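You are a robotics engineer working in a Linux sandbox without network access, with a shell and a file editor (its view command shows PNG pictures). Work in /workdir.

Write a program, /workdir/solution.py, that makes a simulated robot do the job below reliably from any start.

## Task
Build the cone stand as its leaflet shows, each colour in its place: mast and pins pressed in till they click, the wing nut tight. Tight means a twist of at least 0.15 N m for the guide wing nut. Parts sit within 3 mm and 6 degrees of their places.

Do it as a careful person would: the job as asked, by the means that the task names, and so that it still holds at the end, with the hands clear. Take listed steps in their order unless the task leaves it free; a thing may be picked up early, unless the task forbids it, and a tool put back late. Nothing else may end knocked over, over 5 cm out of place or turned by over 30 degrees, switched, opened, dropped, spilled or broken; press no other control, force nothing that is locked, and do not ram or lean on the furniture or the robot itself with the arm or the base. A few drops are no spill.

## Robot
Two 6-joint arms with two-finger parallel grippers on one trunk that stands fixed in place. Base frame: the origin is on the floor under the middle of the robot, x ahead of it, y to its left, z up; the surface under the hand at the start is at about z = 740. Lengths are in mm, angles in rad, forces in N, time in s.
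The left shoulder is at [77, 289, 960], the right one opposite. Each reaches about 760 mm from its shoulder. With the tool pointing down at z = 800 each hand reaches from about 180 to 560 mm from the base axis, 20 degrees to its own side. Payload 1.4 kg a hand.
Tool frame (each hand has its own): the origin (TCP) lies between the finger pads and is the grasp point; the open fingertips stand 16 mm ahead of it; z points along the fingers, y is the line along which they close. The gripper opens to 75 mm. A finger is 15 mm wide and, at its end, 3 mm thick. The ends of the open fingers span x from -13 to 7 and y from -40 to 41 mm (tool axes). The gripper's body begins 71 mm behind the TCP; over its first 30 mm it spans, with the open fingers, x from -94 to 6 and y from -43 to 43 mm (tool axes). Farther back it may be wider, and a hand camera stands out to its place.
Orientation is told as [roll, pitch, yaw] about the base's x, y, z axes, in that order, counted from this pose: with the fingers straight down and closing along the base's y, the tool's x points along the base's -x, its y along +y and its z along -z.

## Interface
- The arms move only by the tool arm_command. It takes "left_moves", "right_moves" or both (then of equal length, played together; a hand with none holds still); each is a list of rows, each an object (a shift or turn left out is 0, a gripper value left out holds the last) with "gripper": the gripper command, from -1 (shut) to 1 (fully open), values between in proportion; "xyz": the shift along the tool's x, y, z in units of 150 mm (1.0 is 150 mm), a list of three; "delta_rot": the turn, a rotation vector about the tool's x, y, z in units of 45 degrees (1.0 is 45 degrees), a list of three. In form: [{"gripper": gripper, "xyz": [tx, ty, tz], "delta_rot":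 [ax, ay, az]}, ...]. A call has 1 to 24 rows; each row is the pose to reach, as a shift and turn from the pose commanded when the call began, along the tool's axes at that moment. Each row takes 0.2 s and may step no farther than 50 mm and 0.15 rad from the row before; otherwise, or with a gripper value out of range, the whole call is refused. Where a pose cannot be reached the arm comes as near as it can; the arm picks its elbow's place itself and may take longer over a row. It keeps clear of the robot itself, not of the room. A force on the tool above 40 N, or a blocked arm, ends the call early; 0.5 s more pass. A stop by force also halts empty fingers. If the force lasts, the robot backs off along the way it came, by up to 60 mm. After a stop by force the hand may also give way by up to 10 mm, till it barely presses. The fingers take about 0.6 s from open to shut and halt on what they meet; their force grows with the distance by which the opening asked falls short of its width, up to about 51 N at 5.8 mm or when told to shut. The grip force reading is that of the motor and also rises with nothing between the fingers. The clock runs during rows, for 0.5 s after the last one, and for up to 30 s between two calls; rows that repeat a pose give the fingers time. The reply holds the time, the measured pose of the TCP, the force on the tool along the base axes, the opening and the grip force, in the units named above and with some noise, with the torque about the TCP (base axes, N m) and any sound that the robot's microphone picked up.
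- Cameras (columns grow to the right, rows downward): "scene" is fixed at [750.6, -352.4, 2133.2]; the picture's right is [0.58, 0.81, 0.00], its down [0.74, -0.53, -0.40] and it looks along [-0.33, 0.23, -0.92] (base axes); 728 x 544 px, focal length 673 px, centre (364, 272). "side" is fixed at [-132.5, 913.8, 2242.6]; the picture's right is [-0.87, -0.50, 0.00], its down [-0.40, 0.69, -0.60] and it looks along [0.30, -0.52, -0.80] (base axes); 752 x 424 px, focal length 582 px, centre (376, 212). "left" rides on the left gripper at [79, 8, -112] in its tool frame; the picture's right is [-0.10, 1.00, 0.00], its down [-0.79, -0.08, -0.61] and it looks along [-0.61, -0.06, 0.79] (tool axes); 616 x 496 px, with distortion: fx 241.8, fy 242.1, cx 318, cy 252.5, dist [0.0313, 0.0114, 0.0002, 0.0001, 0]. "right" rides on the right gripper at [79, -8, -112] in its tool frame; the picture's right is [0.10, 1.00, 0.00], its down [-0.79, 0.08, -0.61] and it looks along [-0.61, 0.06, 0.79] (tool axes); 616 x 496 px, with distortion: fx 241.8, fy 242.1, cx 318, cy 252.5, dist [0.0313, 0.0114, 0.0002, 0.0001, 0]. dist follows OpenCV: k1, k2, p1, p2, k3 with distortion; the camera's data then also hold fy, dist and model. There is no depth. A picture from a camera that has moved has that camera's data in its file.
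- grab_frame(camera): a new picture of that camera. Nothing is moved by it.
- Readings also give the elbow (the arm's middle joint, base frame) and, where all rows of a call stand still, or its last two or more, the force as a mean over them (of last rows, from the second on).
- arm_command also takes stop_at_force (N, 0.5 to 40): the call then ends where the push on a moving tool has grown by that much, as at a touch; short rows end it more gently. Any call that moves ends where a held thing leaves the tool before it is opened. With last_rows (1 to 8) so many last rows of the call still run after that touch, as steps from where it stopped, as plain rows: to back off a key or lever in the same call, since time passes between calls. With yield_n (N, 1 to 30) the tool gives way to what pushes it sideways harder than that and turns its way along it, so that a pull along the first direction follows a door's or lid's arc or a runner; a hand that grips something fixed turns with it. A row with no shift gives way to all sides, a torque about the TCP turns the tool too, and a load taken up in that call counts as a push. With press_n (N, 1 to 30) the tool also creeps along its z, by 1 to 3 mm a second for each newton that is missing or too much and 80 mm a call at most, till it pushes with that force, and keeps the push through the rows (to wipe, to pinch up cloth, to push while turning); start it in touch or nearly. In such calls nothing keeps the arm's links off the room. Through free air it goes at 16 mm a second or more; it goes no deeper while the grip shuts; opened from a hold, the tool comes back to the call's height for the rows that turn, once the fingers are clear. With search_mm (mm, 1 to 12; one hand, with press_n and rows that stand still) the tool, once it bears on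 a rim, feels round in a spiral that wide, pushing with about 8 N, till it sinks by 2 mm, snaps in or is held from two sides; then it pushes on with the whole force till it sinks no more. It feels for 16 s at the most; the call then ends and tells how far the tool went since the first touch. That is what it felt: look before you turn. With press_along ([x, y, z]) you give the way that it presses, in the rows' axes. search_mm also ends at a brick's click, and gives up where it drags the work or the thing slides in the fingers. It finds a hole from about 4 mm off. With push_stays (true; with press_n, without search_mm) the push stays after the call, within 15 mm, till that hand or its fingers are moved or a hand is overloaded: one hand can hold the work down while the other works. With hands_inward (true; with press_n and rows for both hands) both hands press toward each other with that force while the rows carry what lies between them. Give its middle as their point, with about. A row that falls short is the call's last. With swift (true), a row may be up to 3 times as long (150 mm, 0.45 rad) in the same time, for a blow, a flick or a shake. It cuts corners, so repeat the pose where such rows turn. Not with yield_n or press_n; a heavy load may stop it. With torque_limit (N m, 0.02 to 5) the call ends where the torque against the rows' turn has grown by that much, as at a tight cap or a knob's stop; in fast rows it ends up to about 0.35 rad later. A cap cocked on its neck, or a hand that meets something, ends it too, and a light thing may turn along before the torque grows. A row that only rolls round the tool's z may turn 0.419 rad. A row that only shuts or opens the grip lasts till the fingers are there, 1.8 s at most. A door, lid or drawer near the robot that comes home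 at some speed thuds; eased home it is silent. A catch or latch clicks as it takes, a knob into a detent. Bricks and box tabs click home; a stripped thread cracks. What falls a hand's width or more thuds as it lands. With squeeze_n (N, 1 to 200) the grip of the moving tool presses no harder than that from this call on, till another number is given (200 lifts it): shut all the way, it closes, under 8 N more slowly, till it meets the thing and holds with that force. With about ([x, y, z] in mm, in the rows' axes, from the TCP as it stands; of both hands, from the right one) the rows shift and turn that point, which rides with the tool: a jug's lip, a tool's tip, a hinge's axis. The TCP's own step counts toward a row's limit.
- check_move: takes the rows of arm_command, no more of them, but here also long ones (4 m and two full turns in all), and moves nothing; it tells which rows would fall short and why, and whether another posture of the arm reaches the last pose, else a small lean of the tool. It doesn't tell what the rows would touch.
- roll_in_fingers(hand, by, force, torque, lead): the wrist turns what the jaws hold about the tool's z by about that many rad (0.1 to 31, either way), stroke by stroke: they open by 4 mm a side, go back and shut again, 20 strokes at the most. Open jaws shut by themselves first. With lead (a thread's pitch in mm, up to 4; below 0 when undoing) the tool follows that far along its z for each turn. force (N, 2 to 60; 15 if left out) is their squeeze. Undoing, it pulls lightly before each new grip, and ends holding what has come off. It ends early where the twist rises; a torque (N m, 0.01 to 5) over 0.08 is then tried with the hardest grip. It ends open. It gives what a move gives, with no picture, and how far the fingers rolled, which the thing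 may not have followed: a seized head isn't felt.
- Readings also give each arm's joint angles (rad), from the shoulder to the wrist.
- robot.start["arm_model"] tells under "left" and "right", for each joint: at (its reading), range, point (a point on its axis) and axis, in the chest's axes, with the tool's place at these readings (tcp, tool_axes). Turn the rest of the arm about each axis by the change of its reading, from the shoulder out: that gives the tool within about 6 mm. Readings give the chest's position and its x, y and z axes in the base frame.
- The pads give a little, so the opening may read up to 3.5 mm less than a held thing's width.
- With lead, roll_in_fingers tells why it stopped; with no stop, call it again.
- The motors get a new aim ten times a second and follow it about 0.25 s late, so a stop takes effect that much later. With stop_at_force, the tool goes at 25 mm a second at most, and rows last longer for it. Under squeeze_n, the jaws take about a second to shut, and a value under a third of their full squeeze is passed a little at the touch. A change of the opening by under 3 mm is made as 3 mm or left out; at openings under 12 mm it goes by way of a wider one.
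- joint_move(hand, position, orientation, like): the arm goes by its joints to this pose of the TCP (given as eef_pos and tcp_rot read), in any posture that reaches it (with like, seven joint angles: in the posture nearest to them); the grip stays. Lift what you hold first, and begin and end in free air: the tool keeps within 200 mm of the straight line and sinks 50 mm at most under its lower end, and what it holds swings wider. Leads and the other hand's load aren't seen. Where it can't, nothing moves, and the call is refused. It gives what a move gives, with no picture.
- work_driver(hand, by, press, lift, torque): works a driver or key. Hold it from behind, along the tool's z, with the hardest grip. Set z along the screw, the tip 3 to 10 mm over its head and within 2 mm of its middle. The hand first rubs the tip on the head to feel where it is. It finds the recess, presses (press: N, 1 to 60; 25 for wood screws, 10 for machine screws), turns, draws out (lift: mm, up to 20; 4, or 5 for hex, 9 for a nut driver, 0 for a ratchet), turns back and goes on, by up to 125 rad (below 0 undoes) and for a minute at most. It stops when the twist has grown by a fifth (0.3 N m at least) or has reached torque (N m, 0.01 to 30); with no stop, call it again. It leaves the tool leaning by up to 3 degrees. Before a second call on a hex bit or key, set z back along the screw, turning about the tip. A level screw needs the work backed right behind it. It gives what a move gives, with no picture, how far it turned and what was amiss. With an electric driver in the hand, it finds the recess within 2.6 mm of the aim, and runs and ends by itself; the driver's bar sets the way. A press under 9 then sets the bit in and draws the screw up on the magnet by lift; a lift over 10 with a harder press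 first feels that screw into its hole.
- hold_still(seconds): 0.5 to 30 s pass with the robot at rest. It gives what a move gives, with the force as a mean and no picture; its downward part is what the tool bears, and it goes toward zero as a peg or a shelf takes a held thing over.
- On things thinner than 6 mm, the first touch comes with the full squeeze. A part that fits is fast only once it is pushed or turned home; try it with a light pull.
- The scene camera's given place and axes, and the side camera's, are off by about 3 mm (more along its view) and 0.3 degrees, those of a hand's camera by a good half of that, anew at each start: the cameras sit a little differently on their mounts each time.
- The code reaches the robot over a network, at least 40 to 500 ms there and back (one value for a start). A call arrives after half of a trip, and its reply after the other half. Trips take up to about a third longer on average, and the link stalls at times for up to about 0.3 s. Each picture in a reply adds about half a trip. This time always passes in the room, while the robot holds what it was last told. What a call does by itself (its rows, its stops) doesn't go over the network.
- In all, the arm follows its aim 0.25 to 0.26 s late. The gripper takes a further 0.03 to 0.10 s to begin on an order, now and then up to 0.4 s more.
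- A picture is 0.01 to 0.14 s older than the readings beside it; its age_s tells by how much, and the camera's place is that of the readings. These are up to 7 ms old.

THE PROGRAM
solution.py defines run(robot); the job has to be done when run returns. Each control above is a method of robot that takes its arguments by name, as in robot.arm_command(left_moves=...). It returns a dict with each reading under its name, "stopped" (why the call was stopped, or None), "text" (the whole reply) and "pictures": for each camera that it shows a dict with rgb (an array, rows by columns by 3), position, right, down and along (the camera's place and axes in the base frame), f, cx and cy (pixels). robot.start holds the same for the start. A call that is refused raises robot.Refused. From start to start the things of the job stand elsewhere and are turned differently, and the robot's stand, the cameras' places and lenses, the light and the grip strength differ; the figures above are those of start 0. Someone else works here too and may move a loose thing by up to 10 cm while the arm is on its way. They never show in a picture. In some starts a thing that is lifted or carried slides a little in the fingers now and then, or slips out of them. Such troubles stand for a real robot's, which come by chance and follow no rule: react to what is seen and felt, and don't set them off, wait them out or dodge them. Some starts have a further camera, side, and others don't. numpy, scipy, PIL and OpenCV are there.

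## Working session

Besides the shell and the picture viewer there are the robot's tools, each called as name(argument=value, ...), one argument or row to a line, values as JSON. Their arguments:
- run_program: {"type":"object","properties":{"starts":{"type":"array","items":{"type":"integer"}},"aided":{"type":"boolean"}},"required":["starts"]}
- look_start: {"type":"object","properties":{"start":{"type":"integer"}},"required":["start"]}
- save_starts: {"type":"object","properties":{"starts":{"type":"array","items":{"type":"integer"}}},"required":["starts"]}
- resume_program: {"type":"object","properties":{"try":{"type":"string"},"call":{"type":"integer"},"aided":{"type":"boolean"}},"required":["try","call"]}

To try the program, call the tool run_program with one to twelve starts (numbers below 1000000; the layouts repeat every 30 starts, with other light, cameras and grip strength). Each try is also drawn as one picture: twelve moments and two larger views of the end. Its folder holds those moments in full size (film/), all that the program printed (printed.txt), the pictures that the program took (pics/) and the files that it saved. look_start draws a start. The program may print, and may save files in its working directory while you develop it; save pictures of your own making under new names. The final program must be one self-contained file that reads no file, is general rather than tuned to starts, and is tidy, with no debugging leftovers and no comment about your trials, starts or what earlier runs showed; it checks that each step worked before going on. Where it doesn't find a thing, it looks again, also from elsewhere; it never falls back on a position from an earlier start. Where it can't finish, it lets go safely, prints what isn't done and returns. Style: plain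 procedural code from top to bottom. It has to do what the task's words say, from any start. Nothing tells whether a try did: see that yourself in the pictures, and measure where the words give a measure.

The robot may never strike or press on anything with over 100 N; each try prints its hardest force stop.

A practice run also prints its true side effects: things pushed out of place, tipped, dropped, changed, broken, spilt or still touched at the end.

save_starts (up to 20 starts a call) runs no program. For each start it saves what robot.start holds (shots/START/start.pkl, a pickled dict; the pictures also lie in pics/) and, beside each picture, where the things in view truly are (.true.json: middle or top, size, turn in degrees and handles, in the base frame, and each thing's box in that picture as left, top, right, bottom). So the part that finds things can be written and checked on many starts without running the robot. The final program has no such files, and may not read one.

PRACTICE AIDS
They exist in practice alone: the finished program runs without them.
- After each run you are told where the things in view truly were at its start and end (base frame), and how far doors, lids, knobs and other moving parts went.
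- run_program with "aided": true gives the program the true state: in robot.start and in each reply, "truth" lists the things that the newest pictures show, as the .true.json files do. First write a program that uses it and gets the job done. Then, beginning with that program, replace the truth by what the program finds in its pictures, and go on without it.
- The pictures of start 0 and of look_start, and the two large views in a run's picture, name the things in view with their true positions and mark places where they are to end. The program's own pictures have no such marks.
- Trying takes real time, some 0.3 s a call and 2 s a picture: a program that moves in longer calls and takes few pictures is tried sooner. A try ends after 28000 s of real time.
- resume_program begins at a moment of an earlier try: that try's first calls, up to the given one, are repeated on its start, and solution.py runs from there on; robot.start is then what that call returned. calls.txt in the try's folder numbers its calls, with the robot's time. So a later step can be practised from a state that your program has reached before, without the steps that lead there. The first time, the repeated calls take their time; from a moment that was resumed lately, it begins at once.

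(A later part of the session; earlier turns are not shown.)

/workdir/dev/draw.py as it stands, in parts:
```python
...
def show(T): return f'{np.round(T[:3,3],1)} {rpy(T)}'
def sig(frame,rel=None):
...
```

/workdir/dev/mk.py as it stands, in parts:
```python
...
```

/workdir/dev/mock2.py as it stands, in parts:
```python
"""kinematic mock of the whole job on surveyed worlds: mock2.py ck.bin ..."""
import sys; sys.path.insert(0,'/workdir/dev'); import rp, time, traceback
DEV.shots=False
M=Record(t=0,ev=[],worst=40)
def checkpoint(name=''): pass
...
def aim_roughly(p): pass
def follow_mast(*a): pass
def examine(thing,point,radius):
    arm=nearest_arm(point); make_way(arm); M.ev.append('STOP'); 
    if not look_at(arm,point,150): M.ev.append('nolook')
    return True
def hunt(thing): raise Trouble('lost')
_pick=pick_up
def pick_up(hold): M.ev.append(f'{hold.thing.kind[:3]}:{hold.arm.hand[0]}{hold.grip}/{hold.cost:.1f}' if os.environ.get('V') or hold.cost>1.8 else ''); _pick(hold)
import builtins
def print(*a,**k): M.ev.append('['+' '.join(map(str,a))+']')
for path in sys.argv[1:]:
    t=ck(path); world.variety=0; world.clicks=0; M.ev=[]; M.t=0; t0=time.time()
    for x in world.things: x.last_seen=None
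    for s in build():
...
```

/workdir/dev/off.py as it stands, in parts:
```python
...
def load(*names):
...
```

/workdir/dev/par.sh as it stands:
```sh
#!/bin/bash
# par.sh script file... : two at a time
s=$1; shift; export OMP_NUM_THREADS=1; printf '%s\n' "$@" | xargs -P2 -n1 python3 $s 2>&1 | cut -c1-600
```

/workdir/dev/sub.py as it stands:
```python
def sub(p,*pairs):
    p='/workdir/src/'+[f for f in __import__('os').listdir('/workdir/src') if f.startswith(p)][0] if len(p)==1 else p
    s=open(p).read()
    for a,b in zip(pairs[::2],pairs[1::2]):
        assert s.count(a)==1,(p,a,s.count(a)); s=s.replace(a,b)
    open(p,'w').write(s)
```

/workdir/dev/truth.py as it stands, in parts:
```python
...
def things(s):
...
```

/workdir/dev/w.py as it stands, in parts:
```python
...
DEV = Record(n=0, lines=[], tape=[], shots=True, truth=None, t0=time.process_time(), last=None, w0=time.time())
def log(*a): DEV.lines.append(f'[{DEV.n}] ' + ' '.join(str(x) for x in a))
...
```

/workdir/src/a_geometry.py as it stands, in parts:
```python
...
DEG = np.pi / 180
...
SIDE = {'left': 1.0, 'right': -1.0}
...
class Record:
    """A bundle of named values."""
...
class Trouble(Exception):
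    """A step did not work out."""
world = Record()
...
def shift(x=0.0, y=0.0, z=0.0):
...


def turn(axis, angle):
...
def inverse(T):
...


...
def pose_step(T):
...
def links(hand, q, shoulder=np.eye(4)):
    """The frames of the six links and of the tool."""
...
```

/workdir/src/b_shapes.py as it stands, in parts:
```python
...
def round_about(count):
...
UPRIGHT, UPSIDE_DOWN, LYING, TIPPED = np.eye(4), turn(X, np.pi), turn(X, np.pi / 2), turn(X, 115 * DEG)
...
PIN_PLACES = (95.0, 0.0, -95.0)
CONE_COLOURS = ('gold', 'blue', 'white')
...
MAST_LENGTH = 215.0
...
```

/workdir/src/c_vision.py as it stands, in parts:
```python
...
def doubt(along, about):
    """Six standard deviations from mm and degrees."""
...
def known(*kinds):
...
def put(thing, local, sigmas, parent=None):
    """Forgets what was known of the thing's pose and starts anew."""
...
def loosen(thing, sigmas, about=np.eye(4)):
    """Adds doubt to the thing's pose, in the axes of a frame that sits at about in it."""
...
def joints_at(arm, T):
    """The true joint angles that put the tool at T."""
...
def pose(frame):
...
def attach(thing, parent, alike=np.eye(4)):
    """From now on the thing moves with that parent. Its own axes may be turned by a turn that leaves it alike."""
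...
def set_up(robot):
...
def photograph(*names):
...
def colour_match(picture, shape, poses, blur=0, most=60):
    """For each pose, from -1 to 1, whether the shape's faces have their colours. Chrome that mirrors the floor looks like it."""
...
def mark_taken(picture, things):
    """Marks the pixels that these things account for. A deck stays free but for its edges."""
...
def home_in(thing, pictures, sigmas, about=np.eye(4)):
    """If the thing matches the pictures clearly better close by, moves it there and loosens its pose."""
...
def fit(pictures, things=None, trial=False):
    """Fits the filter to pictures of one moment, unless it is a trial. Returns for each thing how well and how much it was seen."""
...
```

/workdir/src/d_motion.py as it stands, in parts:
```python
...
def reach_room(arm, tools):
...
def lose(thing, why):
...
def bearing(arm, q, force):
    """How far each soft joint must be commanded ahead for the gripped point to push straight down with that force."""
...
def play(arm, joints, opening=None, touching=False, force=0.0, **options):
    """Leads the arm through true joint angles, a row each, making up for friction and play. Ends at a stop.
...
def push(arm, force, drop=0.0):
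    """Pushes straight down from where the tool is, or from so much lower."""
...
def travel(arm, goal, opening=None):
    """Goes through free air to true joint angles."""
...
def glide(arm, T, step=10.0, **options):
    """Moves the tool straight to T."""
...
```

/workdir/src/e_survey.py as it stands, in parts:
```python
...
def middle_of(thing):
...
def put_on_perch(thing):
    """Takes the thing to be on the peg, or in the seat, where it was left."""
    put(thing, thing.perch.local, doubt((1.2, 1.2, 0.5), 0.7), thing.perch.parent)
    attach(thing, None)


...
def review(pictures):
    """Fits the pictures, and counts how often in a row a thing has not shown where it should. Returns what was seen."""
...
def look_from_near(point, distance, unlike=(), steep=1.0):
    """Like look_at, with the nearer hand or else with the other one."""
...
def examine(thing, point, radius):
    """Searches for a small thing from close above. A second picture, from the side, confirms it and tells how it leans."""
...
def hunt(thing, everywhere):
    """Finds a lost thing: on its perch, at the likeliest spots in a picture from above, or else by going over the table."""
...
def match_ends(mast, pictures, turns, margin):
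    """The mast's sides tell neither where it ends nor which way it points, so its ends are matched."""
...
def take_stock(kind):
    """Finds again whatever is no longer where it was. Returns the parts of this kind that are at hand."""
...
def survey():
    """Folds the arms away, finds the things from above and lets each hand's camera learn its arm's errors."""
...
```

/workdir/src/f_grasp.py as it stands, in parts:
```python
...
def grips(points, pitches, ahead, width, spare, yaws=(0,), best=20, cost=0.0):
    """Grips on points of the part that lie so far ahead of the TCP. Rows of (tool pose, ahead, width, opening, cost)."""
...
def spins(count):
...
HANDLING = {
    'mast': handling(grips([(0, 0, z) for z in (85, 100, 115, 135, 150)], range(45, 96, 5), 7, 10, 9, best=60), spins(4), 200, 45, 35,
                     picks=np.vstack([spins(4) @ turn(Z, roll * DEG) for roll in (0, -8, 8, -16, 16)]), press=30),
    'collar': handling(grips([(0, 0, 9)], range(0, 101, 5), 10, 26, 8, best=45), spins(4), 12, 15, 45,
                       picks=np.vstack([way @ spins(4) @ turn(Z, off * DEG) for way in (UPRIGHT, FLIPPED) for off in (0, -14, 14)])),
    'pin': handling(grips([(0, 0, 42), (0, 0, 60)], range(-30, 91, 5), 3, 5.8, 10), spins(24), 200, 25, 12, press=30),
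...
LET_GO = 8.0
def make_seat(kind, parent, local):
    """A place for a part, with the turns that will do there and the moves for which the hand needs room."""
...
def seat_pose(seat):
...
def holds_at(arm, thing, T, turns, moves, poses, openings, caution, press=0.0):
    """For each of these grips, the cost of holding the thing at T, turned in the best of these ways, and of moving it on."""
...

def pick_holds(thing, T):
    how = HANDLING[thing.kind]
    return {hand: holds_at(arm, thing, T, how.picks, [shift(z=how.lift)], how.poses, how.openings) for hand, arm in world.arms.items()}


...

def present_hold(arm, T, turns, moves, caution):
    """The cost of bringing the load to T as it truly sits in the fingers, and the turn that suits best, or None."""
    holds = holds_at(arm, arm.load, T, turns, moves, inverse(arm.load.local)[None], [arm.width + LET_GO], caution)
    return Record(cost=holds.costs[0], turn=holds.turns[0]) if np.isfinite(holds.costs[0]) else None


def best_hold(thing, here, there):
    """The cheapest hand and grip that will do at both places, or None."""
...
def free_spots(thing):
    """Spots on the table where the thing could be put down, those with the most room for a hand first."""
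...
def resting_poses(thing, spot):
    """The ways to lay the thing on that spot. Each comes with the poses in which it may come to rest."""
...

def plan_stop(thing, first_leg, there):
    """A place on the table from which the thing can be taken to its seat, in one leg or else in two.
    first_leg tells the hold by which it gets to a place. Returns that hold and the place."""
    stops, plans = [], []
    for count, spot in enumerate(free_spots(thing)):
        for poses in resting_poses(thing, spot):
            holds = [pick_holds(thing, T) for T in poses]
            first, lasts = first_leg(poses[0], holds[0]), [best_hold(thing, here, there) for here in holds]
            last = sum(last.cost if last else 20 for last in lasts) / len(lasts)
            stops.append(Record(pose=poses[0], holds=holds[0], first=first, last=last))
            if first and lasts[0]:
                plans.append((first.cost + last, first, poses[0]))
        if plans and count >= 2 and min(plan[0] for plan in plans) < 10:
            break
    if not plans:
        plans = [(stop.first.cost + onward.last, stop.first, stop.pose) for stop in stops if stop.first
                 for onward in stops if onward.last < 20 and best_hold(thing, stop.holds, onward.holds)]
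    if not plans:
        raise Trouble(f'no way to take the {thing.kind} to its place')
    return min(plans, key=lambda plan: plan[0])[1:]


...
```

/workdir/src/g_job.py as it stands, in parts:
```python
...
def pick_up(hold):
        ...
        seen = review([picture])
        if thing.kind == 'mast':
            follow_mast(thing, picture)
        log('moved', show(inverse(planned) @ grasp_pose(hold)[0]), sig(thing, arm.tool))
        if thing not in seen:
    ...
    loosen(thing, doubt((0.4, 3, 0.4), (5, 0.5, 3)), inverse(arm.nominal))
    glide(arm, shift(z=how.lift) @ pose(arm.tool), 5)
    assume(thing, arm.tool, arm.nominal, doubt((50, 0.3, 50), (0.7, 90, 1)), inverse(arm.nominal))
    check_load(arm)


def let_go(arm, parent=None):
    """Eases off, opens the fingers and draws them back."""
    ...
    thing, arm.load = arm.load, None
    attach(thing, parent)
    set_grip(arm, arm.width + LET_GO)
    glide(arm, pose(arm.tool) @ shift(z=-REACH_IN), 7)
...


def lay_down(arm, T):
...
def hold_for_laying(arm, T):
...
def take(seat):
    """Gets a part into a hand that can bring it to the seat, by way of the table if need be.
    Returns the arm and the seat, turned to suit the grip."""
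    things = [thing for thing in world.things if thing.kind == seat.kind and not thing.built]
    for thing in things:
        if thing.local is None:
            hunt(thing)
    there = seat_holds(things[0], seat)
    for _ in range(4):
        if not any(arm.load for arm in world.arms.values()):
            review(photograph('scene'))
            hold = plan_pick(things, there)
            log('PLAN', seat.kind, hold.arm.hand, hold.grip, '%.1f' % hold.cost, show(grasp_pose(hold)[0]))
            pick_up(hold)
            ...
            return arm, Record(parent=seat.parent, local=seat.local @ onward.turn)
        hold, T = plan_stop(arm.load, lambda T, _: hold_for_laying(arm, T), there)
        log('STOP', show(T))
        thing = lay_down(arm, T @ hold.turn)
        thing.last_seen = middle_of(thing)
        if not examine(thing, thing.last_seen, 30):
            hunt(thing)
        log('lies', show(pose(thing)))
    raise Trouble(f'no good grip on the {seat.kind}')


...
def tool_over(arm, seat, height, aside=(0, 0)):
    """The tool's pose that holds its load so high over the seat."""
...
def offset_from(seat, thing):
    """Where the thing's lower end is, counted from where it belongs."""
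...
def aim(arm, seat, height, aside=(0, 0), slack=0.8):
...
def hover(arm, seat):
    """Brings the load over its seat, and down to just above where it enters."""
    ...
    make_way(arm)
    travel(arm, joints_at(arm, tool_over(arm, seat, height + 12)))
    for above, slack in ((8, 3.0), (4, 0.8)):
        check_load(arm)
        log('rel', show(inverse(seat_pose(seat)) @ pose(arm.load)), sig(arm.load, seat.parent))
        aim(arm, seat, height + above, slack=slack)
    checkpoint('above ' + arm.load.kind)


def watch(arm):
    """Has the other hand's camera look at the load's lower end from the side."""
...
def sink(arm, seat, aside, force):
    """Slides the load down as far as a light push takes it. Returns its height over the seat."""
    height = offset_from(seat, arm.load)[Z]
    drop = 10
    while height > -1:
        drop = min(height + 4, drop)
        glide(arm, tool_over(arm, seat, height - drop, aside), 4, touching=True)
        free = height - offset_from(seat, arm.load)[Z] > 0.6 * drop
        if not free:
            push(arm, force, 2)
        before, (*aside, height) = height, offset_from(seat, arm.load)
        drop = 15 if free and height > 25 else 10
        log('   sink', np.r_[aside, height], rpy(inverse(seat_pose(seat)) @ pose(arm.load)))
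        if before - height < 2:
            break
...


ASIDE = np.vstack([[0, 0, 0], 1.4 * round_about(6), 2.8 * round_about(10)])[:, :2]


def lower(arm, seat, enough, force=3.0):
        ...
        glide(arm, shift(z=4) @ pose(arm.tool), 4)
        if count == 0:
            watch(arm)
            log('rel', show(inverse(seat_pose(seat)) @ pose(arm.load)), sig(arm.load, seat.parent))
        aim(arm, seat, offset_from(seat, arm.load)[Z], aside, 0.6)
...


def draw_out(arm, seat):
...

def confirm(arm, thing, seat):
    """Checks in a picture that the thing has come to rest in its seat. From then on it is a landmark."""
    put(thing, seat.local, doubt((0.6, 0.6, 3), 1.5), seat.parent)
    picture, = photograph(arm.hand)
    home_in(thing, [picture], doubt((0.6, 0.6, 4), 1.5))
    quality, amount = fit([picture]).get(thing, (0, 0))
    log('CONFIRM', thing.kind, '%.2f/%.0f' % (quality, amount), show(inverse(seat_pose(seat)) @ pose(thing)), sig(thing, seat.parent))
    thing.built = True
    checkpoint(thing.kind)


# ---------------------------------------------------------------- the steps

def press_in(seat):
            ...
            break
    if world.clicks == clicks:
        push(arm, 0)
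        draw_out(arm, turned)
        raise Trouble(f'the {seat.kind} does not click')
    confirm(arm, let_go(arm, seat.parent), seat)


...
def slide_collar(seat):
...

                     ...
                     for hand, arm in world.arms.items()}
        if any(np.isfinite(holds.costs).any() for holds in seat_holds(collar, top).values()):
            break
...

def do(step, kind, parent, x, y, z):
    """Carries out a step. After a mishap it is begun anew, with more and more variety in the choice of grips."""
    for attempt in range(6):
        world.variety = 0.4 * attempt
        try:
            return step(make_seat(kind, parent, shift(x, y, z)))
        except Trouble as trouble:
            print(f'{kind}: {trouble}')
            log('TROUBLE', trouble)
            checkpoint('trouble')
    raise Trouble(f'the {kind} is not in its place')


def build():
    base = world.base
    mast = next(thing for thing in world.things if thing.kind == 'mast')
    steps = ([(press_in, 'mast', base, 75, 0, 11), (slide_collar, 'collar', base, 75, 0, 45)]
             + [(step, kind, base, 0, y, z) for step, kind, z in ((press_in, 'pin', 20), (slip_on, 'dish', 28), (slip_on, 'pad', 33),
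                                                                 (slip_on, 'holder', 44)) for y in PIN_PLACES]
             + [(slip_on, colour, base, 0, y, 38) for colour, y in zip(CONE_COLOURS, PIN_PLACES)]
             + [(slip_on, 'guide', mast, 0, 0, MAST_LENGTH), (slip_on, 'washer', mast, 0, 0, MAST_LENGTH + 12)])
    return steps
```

```bash
cd /workdir && python3 - <<'EOF'
s=open('src/f_grasp.py').read()
a=s.index('def pick_holds'); b=s.index('def present_hold')
s=s[:a]+'''def pick_holds(thing, T, caution):
    how = HANDLING[thing.kind]
    return {hand: holds_at(arm, thing, T, how.picks, [shift(z=how.lift)], how.poses, how.openings, caution)
            for hand, arm in world.arms.items()}


def seat_holds(thing, seat, caution):
    how = HANDLING[thing.kind]
    return {hand: holds_at(arm, thing, seat_pose(seat), seat.turns[hand], seat.moves, how.poses, how.widths + LET_GO, caution, how.press)
            for hand, arm in world.arms.items()}


'''+s[b:]
a=s.index('def plan_stop')
s=s[:a]+'''def plan_stop(thing, first_leg, seat, caution):
    """A place on the table from which the thing can be taken to its seat, in one leg or else in two.
    first_leg tells the hold by which it gets to a place. Returns that hold and the place, or None."""
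    there = seat_holds(thing, seat, caution)
    if not any(np.isfinite(holds.costs).any() for holds in there.values()):
        return None
    stops, plans = [], []
    for count, spot in enumerate(free_spots(thing)):
        for poses in resting_poses(thing, spot):
            holds = [pick_holds(thing, T, caution) for T in poses]
            first, lasts = first_leg(poses[0], holds[0]), [best_hold(thing, here, there) for here in holds]
            last = sum(last.cost if last else 20 for last in lasts) / len(lasts)
            stops.append(Record(pose=poses[0], holds=holds[0], first=first, last=last))
            if first and lasts[0]:
                plans.append((first.cost + last, first, poses[0]))
        if plans and count >= 2 and min(plan[0] for plan in plans) < 10:
            break
    if not plans:
        plans = [(stop.first.cost + onward.last, stop.first, stop.pose) for stop in stops if stop.first
                 for onward in stops if onward.last < 20 and best_hold(thing, stop.holds, onward.holds)]
    return min(plans, key=lambda plan: plan[0])[1:] if plans else None


def plan_pick(things, seat):
    """The hold that takes one of the things to the seat or, if none does that, to a place from which one does.
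    Less room is put up with only where there is no other way."""
    for caution in (1, 0.5, 0):
        there = seat_holds(things[0], seat, caution)
        heres = [pick_holds(thing, pose(thing), caution) for thing in things]
        direct = [hold for hold in (best_hold(thing, here, there) for thing, here in zip(things, heres)) if hold]
        if direct:
            return min(direct, key=lambda hold: hold.cost)
        cheapest = [min(holds.costs.min() for holds in here.values()) for here in heres]
        thing, here = things[np.argmin(cheapest)], heres[np.argmin(cheapest)]
        if caution < 1 and np.isfinite(min(cheapest)):
            plan = plan_stop(thing, lambda T, holds: best_hold(thing, here, holds), seat, caution)
            if plan:
                return plan[0]
    raise Trouble(f'no way to take the {seat.kind} to its place')
'''
open('src/f_grasp.py','w').write(s)
EOF
cat > /tmp/e3.py <<'EOF'
import sys; sys.path.insert(0,'/workdir/dev')
from sub import sub
sub('g','''        if thing.kind == 'mast':
            follow_mast(thing, picture)
''','''        if thing.kind == 'mast' and back > 2:
            match_ends(thing, [picture], (UPRIGHT,), 0.2)
''',
'''    glide(arm, shift(z=how.lift) @ pose(arm.tool), 5)
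    assume''','''    glide(arm, shift(z=how.lift) @ pose(arm.tool), 5)
    thing.perch = None
    assume''',
'''    things = [thing for thing in world.things if thing.kind == seat.kind and not thing.built]
    for thing in things:
        if thing.local is None:
            hunt(thing)
    there = seat_holds(things[0], seat)
    for _ in range(4):
        if not any(arm.load for arm in world.arms.values()):
            review(photograph('scene'))
            hold = plan_pick(things, there)
''','''    for _ in range(4):
        if not any(arm.load for arm in world.arms.values()):
            hold = plan_pick(take_stock(seat.kind), seat)
''',
'''        hold, T = plan_stop(arm.load, lambda T, _: hold_for_laying(arm, T), there)
        log('STOP', show(T))
        thing = lay_down(arm, T @ hold.turn)
        thing.last_seen = middle_of(thing)
        if not examine(thing, thing.last_seen, 30):
            hunt(thing)
        log('lies', show(pose(thing)))
''','''        plans = (plan_stop(arm.load, lambda T, _: hold_for_laying(arm, T), seat, caution) for caution in (1, 0.5, 0))
        hold, T = next(filter(None, plans), (None, None))
        if not hold:
            break
        log('STOP', show(T))
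        thing = lay_down(arm, T @ hold.turn)
        thing.last_seen = middle_of(thing)
        examine(thing, thing.last_seen, 30)
''',
"    travel(arm, joints_at(arm, tool_over(arm, seat, height + 12)))\n","    travel(arm, joints_at(arm, tool_over(arm, seat, height + 16)))\n",
"""        log('rel', show(inverse(seat_pose(seat)) @ pose(arm.load)), sig(arm.load, seat.parent))
        aim(arm, seat, height + above, slack=slack)
""","""        log('rel', show(inverse(seat_pose(seat)) @ pose(arm.load)), sig(arm.load, seat.parent))
        if np.linalg.norm(offset_from(seat, arm.load)[:2]) > 25:
            raise Trouble('the stand has moved')
        aim(arm, seat, height + above, slack=slack)
""",
'''    height = offset_from(seat, arm.load)[Z]
    drop = 10
    while height > -1:
        drop = min(height + 4, drop)
        glide(arm, tool_over(arm, seat, height - drop, aside), 4, touching=True)
        free = height - offset_from(seat, arm.load)[Z] > 0.6 * drop
        if not free:
            push(arm, force, 2)
        before, (*aside, height) = height, offset_from(seat, arm.load)
        drop = 15 if free and height > 25 else 10
''','''    height = offset_from(seat, arm.load)[Z]
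    entry = HANDLING[arm.load.kind].entry
    drop = max(height - entry, 1.5) + 2.5
    while height > -1:
        drop = min(height + 4, drop)
        glide(arm, tool_over(arm, seat, height - drop, aside), 4, touching=True)
        free = height - offset_from(seat, arm.load)[Z] > 0.6 * drop
        if not free:
            push(arm, force, 1)
        before, (*aside, height) = height, offset_from(seat, arm.load)
        drop = 5 if height > entry - 4 else 15 if free and height > 25 else 10
''',
'''ASIDE = np.vstack([[0, 0, 0], 1.4 * round_about(6), 2.8 * round_about(10)])[:, :2]
''','''ASIDE = np.vstack([[0, 0, 0], 1.4 * round_about(6)[[2, 4, 3, 1, 5, 0]], 2.8 * round_about(10)[[3, 7, 5, 1, 9, 4, 6, 2, 8, 0]]])[:, :2]
''',
'''        if count == 0:
            watch(arm)
''','''        if count in (0, 7):
            loosen(seat.parent, doubt(0, (0.7, 0.7, 0)) * (seat.parent is not world.base))
            watch(arm)
''',
'''    put(thing, seat.local, doubt((0.6, 0.6, 3), 1.5), seat.parent)
    picture, = photograph(arm.hand)
    home_in(thing, [picture], doubt((0.6, 0.6, 4), 1.5))
    quality, amount = fit([picture]).get(thing, (0, 0))
    log('CONFIRM', thing.kind, '%.2f/%.0f' % (quality, amount), show(inverse(seat_pose(seat)) @ pose(thing)), sig(thing, seat.parent))
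    thing.built = True
    checkpoint(thing.kind)
''','''    sigmas = doubt((0.4, 0.4, 0.5), 1) if clicked else doubt((0.6, 0.6, 4), 1.5)
    for attempt in range(3):
        put(thing, seat.local, sigmas, seat.parent)
        picture = look_from_near(middle_of(thing), 170, steep=0.9 - 0.2 * attempt) if attempt else photograph(arm.hand)[0]
        if picture:
            home_in(thing, [picture], sigmas)
            quality, amount = fit([picture]).get(thing, (0, 0))
            log('CONFIRM', thing.kind, '%.2f/%.0f' % (quality, amount), show(inverse(seat_pose(seat)) @ pose(thing)), sig(thing, seat.parent))
            if quality > 0.5 and amount > 20 and np.linalg.norm(offset_from(seat, thing)) < 5:
                thing.built = True
                return
    thing.perch = Record(parent=seat.parent, local=thing.local)
    lose(thing, 'has not come to rest in its place')
''',
"def confirm(arm, thing, seat):","def confirm(arm, thing, seat, clicked=False):",
'''    if world.clicks == clicks:
        push(arm, 0)
        draw_out(arm, turned)
        raise Trouble(f'the {seat.kind} does not click')
    confirm(arm, let_go(arm, seat.parent), seat)
''','''    thing = let_go(arm)
    if world.clicks == clicks:
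        thing.perch = Record(parent=None, local=pose(thing))
        raise Trouble(f'the {seat.kind} does not click')
    confirm(arm, thing, seat, clicked=True)
''',
"seat_holds(collar, top).values()","seat_holds(collar, top, 0.5).values()",
)
s=open('/workdir/src/g_job.py').read()
s=s.replace("confirm(arm, let_go(arm, seat.parent), seat)","confirm(arm, let_go(arm), seat)").replace("def let_go(arm, parent=None):","def let_go(arm):").replace("    attach(thing, parent)\n    set_grip","    attach(thing, None)\n    set_grip")
a=s.index('def do(')
s=s[:a]+'''def do(step, kind, parent, x, y, z):
    """Carries out a step and returns the part. After a mishap it begins anew, with more and more variety in the choice of grips."""
    for attempt in range(7):
        world.variety = 0.4 * attempt
        try:
            return step(make_seat(kind, parent, shift(x, y, z)))
        except Trouble as trouble:
            print(f'{kind}: {trouble}')
            log('TROUBLE', trouble)
            checkpoint('trouble')
    raise Trouble(f'the {kind} is not in its place')


def build():
    base = world.base
    mast = do(press_in, 'mast', base, 75, 0, 11)
    do(slide_collar, 'collar', base, 75, 0, 45)
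    pins = [do(press_in, 'pin', base, 0, y, 20) for y in PIN_PLACES]
    for kinds, height in ((('dish',) * 3, 8), (('pad',) * 3, 13), (('holder',) * 3, 24), (CONE_COLOURS, 18)):
        for kind, pin in zip(kinds, pins):
            do(slip_on, kind, pin, 0, 0, height)
    do(slip_on, 'guide', mast, 0, 0, MAST_LENGTH)
    do(slip_on, 'washer', mast, 0, 0, MAST_LENGTH + 12)
    do(screw_on, 'nut', mast, 0, 0, MAST_LENGTH + 14)
'''
s=s.replace("                thing.built = True\n                return\n","                thing.built = True\n                return thing\n")
s=s.replace("    confirm(arm, thing, seat, clicked=True)","    return confirm(arm, thing, seat, clicked=True)").replace("    confirm(arm, let_go(arm), seat)","    return confirm(arm, let_go(arm), seat)")
open('/workdir/src/g_job.py','w').write(s)
EOF
python3 /tmp/e3.py && cat > dev/x13.py <<'EOF'
def rel(name,seat,thing): log(name,'rel',show(inverse(seat_pose(seat))@pose(thing)),sig(thing,seat.parent))
def screw_on(seat):
    seat.turns=dict.fromkeys(SIDE,spins(36)); seat.moves=[shift(z=8),shift(z=21),turn(Z,-25*DEG)@shift(z=5),turn(Z,-50*DEG)@shift(z=5)]
    arm,seat=take(seat); nut=arm.load; hover(arm,seat)
    watch(arm); aim(arm,seat,11,slack=0.5); rel('watch',seat,nut); checkpoint('aimed')
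    sink(arm,seat,(0,0),3); rel('sunk',seat,nut); checkpoint('sunk')
    C=shift(*pose(nut)[:3,3]); T=inverse(C)@pose(arm.tool)
    for a in range(0,100,20):
        tools=C@turn(Z,-(a+np.array([5,10,15,20,20]))*DEG)@T
        if reach_room(arm,tools).min()<0.01: break
        play(arm,joints_at(arm,tools),touching=True,force=4); rel('turned',seat,nut)
    push(arm,0); checkpoint('turned'); photograph('left','right')
    let_go(arm); photograph('left','right')
EOF
cat > dev/job.py <<'EOF'
_do=do
def do(*s):
    DEV.k+=1
    if DEV.k<=len(world.done): return world.done[DEV.k-1]
    log('STEP',s[1]); r=_do(*s); world.done.append(r); checkpoint('done '+s[1]); return r
def body(robot):
    if not hasattr(world,'base'): set_up(robot); survey(); world.done=[]; checkpoint('survey')
    DEV.k=0; build()
EOF
cat dev/job.py >> dev/x13.py; grep -n "nearest_arm" src/*.py
```

```text
(no output)
```

```bash
cd /workdir && cat > /tmp/e4.py <<'EOF'
import sys; sys.path.insert(0,'/workdir/dev')
from sub import sub
s=open('/workdir/src/g_job.py').read()
a=s.index('def confirm'); b=s.index('# ---------------------------------------------------------------- the steps')
s=s[:a]+'''def confirm(arm, thing, seat, clicked=False):
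    """Checks that the thing has come to rest in its seat: by its edges in one picture, or else by its colour in several.
    From then on it is a landmark."""
    sigmas = doubt((0.4, 0.4, 0.5), 1) if clicked else doubt((0.6, 0.6, 4), 1.5)
    colours = []
    for steep in (None, 0.8, 0.5):
        put(thing, seat.local, sigmas, seat.parent)
        picture = look_from_near(middle_of(thing), 170, steep=steep) if steep else photograph(arm.hand)[0]
        if not picture:
            continue
        mark_taken(picture, ())
        colours.append(colour_match(picture, thing.model, pose(thing)[None])[0])
        home_in(thing, [picture], sigmas)
        quality, amount = fit([picture]).get(thing, (0, 0))
        log('CONFIRM', thing.kind, '%.2f/%.0f %.2f' % (quality, amount, colours[-1]), show(inverse(seat_pose(seat)) @ pose(thing)), sig(thing, seat.parent))
        if quality > 0.5 and amount > 20 and np.linalg.norm(offset_from(seat, thing)) < 5:
            break
    else:
        if np.mean(colours) < -0.1 and not clicked:
            lose(thing, 'has not come to rest in its place')
        put(thing, seat.local, sigmas, seat.parent)
    thing.built = True
    return thing


'''+s[b:]
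s=s.replace("do(slide_collar, 'collar', base, 75, 0, 45)","do(slide_collar, 'collar', mast, 0, 0, 34)")
open('/workdir/src/g_job.py','w').write(s)
s=open('/workdir/dev/mock2.py').read()
s=s.replace("def follow_mast(*a): pass","def match_ends(*a): pass\ndef mark_taken(*a): pass\ndef colour_match(*a): return [1]")
a=s.index('def examine'); b=s.index('_pick=')
s=s[:a]+'''def examine(thing,point,radius):
    M.ev.append('STOP')
    if not look_from_near(point,150): M.ev.append('nolook')
    return True
def hunt(thing,everywhere): return False
def screw_on(seat): pass
'''+s[b:]
a=s.index('    for x in world.things: x.last')
s=s[:a]+'''    for x in world.things: x.last_seen=None; x.perch=None; x.misses=0
    for a in world.arms.values(): a.grip_point=np.zeros(3)
    build()
    builtins.print(path.split('/')[-2],'cpu %.0f robot %.0f'%(time.time()-t0,M.t),' '.join(e for i,e in enumerate(M.ev) if e and e not in M.ev[max(0,i-1):i]),flush=True)
'''
s=s.replace("for path in sys.argv[1:]:",'''_do=do
def do(*s):
    try: return _do(*s)
    except Trouble as e:
        print('FAIL',e); th=next(x for x in world.things if x.kind==s[1] and not x.built); put(th,shift(*s[3:]),np.zeros(6),s[2]); th.built=True
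        for a in world.arms.values(): a.load=None
        return th
for path in sys.argv[1:]:''').replace("hold.cost>1.8","hold.cost>1.8 or hold.thing.kind=='mast'")
open('/workdir/dev/mock2.py','w').write(s)
EOF
python3 /tmp/e4.py && time dev/par.sh dev/mock2.py $(head -8 worlds/list)
```

```text
029_start3 cpu 30 robot 989 mas:l42/2.2 gui:l87/2.3 STOP gap-2
029_start2 cpu 33 robot 918 mas:l7/1.4 STOP [dish: no way to take the dish to its place] [FAIL the dish is not in its place]
029_start6 cpu 15 robot 898 mas:l36/2.2
029_start7 cpu 26 robot 982 mas:l7/1.3 STOP
029_start9 cpu 24 robot 996 mas:l7/1.3 pin:r44/2.1 STOP
029_start10 cpu 20 robot 902 mas:r37/1.5
029_start22 cpu 21 robot 959 mas:r42/1.3 STOP
029_start25 cpu 23 robot 996 mas:l42/1.5 pin:r20/3.9 gap-2 STOP
real	1m44.064s
user	3m4.473s
sys	0m1.414s
```

```bash
cd /workdir && cat > /tmp/p.py <<'EOF'
import sys; sys.path.insert(0,'/workdir/dev'); import rp
DEV.shots=False
for path in sys.argv[1:]:
    t=ck(path); world.variety=0
    mast,=known('mast'); seat=make_seat('mast',world.base,shift(75,0,11)); how=HANDLING['mast']
    there=seat_holds(mast,seat,1); here=pick_holds(mast,pose(mast),1); o=[]
    for hand,arm in world.arms.items():
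        c=here[hand].costs+there[hand].costs+how.costs
        for i in np.argsort(c)[:3]:
            if not np.isfinite(c[i]): continue
            T=seat_pose(seat)@there[hand].turns[i]@how.poses[i]; q=joints_at(arm,T); b=bearing(arm,q,25)
            e=pose_step(inverse(links(hand,q)[6])@links(hand,q+b)[6])
            o.append('%s z%d p%d c%.1f |b|%.2f %dmm %.2f'%(hand[0],(85,100,115,135,150)[i//11],45+5*(i%11),c[i],np.linalg.norm(b),np.linalg.norm(e[:3]),np.linalg.norm(e[3:])))
    print(path.split('/')[-2],' ; '.join(o))
EOF
sed -i 's/^    t=ck(path); world.variety=0$/    t=ck(path); world.variety=0\n    for a in world.arms.values(): a.grip_point=np.zeros(3)/' /tmp/p.py; dev/par.sh /tmp/p.py $(head -8 worlds/list); grep -h -B3 -A1 "blocked" runs/031_start6/log.txt | cut -c1-260 | head -12; grep -h -B3 "snap" runs/031_start9/log.txt | cut -c1-220 | head -9
```

```text
029_start3 l z135 p90 c2.2 |b|0.40 170mm 0.61 ; l z150 p90 c2.2 |b|0.40 170mm 0.62 ; l z135 p85 c2.4 |b|0.41 176mm 0.62
029_start2 l z85 p80 c1.4 |b|0.40 190mm 0.61 ; l z85 p75 c1.4 |b|0.41 194mm 0.61 ; l z85 p70 c1.4 |b|0.41 195mm 0.60
029_start6 l z135 p60 c2.2 |b|0.49 237mm 0.74 ; l z135 p65 c2.4 |b|0.51 246mm 0.77 ; l z115 p65 c2.4 |b|0.51 247mm 0.77 ; r z135 p95 c2.7 |b|0.41 214mm 0.65
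029_start7 l z85 p80 c1.3 |b|0.39 178mm 0.59 ; l z135 p90 c1.4 |b|0.38 163mm 0.59 ; l z100 p85 c1.4 |b|0.38 170mm 0.59
029_start10 r z135 p65 c1.5 |b|0.38 148mm 0.44 ; r z115 p60 c1.7 |b|0.36 145mm 0.43 ; r z150 p70 c1.8 |b|0.39 151mm 0.46
029_start9 l z85 p80 c1.3 |b|0.38 164mm 0.54 ; l z135 p90 c1.3 |b|0.33 142mm 0.53 ; l z135 p85 c1.3 |b|0.35 153mm 0.54
029_start22 r z135 p90 c1.3 |b|0.34 167mm 0.55 ; r z115 p85 c1.3 |b|0.36 178mm 0.56 ; r z135 p85 c1.3 |b|0.36 178mm 0.56
029_start25 l z135 p90 c1.5 |b|0.34 127mm 0.52 ; l z135 p85 c1.5 |b|0.35 136mm 0.54 ; l z85 p80 c1.5 |b|0.37 145mm 0.54
[56]     l 9  t 128.3 [612.4, 82.6, 907.1] F [-0.2, -0.4, 8.7] M [-0.03, -0.14, -0.01] w 9.2 56.9
[57]     l 8  t 130.5 [611.3, 82.8, 903.7] F [0.1, 0.5, 13.9] M [-0.02, -0.37, -0.03] w 9.2 56.7
[58]     l 7  t 132.4 [609.4, 84.1, 899.3] F [1.4, -0.1, 19.2] M [-0.03, -0.24, 0.01] w 9.2 57.2
[59]     l 6  t 134.7 [612.4, 84.6, 909.5] F [-9.5, 4.5, 5.6] M [0.02, 0.4, 0.03] w 9.6 57.3 stops so far: 1 stopped in row 6 (left hand): the arm was blocked; the commanded pose is now the measured one
[60]     l 3  t 135.8 [613.1, 84.1, 910.5] F [-5.4, 2.9, 1.4] M [-0.06, -0.2, 0.02] w 9.2 56.7 stops so far: 1
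--
[78]     l 9  t 157.3 [609.4, 85.7, 907.6] F [0.3, -0.4, 6.0] M [-0.02, -0.26, 0.07] w 9.2 57.1 stops so far: 1
[79]     l 8  t 159.4 [608.3, 85.8, 904.2] F [-0.6, 0.7, 12.5] M [-0.07, -0.29, -0.02] w 9.2 56.9 stops so far: 1
[80]     l 7  t 161.4 [606.9, 86.3, 899.9] F [-1.7, -0.1, 17.5] M [-0.02, -0.26, -0.02] w 9.2 57.0 stops so far: 1
[81]     l 6  t 163.7 [610.9, 84.6, 910.1] F [-6.0, 2.9, 6.6] M [0.05, 0.35, 0.06] w 9.2 56.9 stops so far: 2 stopped in row 6 (left hand): the arm was blocked; the commanded pose is now the measured one
[82]     l 3  t 164.8 [611.2, 84.4, 910.9] F [-6.1, 2.6, 1.6] M [-0.04, -0.08, 0.01] w 9.2 56.1 stops so far: 2
--
[49]     l 4  t 105.9 [536.0, 24.9, 829.2] F [-4.3, 3.0, 4.1] M [-0.02, 0.09, -0.01] w 9.2 57.2
[49]    sink [2.39 1.62 1.04] [0.3 0.  0.3]
[50]     l 8  t 108.1 [534.5, 24.3, 827.4] F [-1.7, 2.0, 9.1] M [-0.02, -0.11, -0.05] w 9.2 56.9
[51]     l 7  t 110.1 [533.1, 26.5, 824.1] F [-4.0, 3.3, 15.9] M [-0.42, -0.08, -0.3] w 9.2 57.3 heard: snap
--
[135]     r 7  t 232.2 [447.2, 125.9, 817.5] F [2.2, 2.3, 6.7] M [0.08, -0.1, -0.03] w 4.8 57.4
[136]     r 7  t 234.2 [445.3, 125.3, 813.6] F [2.6, 1.9, 13.3] M [0.01, -0.04, 0.03] w 4.8 57.2
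[137]     r 6  t 236.0 [443.1, 125.3, 809.4] F [-0.2, 0.2, 17.9] M [0.1, -0.08, 0.06] w 4.8 57.1
[138]     r 5  t 237.6 [441.6, 125.5, 803.8] F [4.5, 2.9, 22.1] M [-0.12, 0.15, 0.01] w 4.8 57.3 heard: snap
```

```bash
cd /workdir && df -h . | tail -1; du -sh runs; python3 dev/mk.py dev/x13.py
```

```text
/dev/vda        252G  3.4G   78G   5% /
1.3G	runs
```

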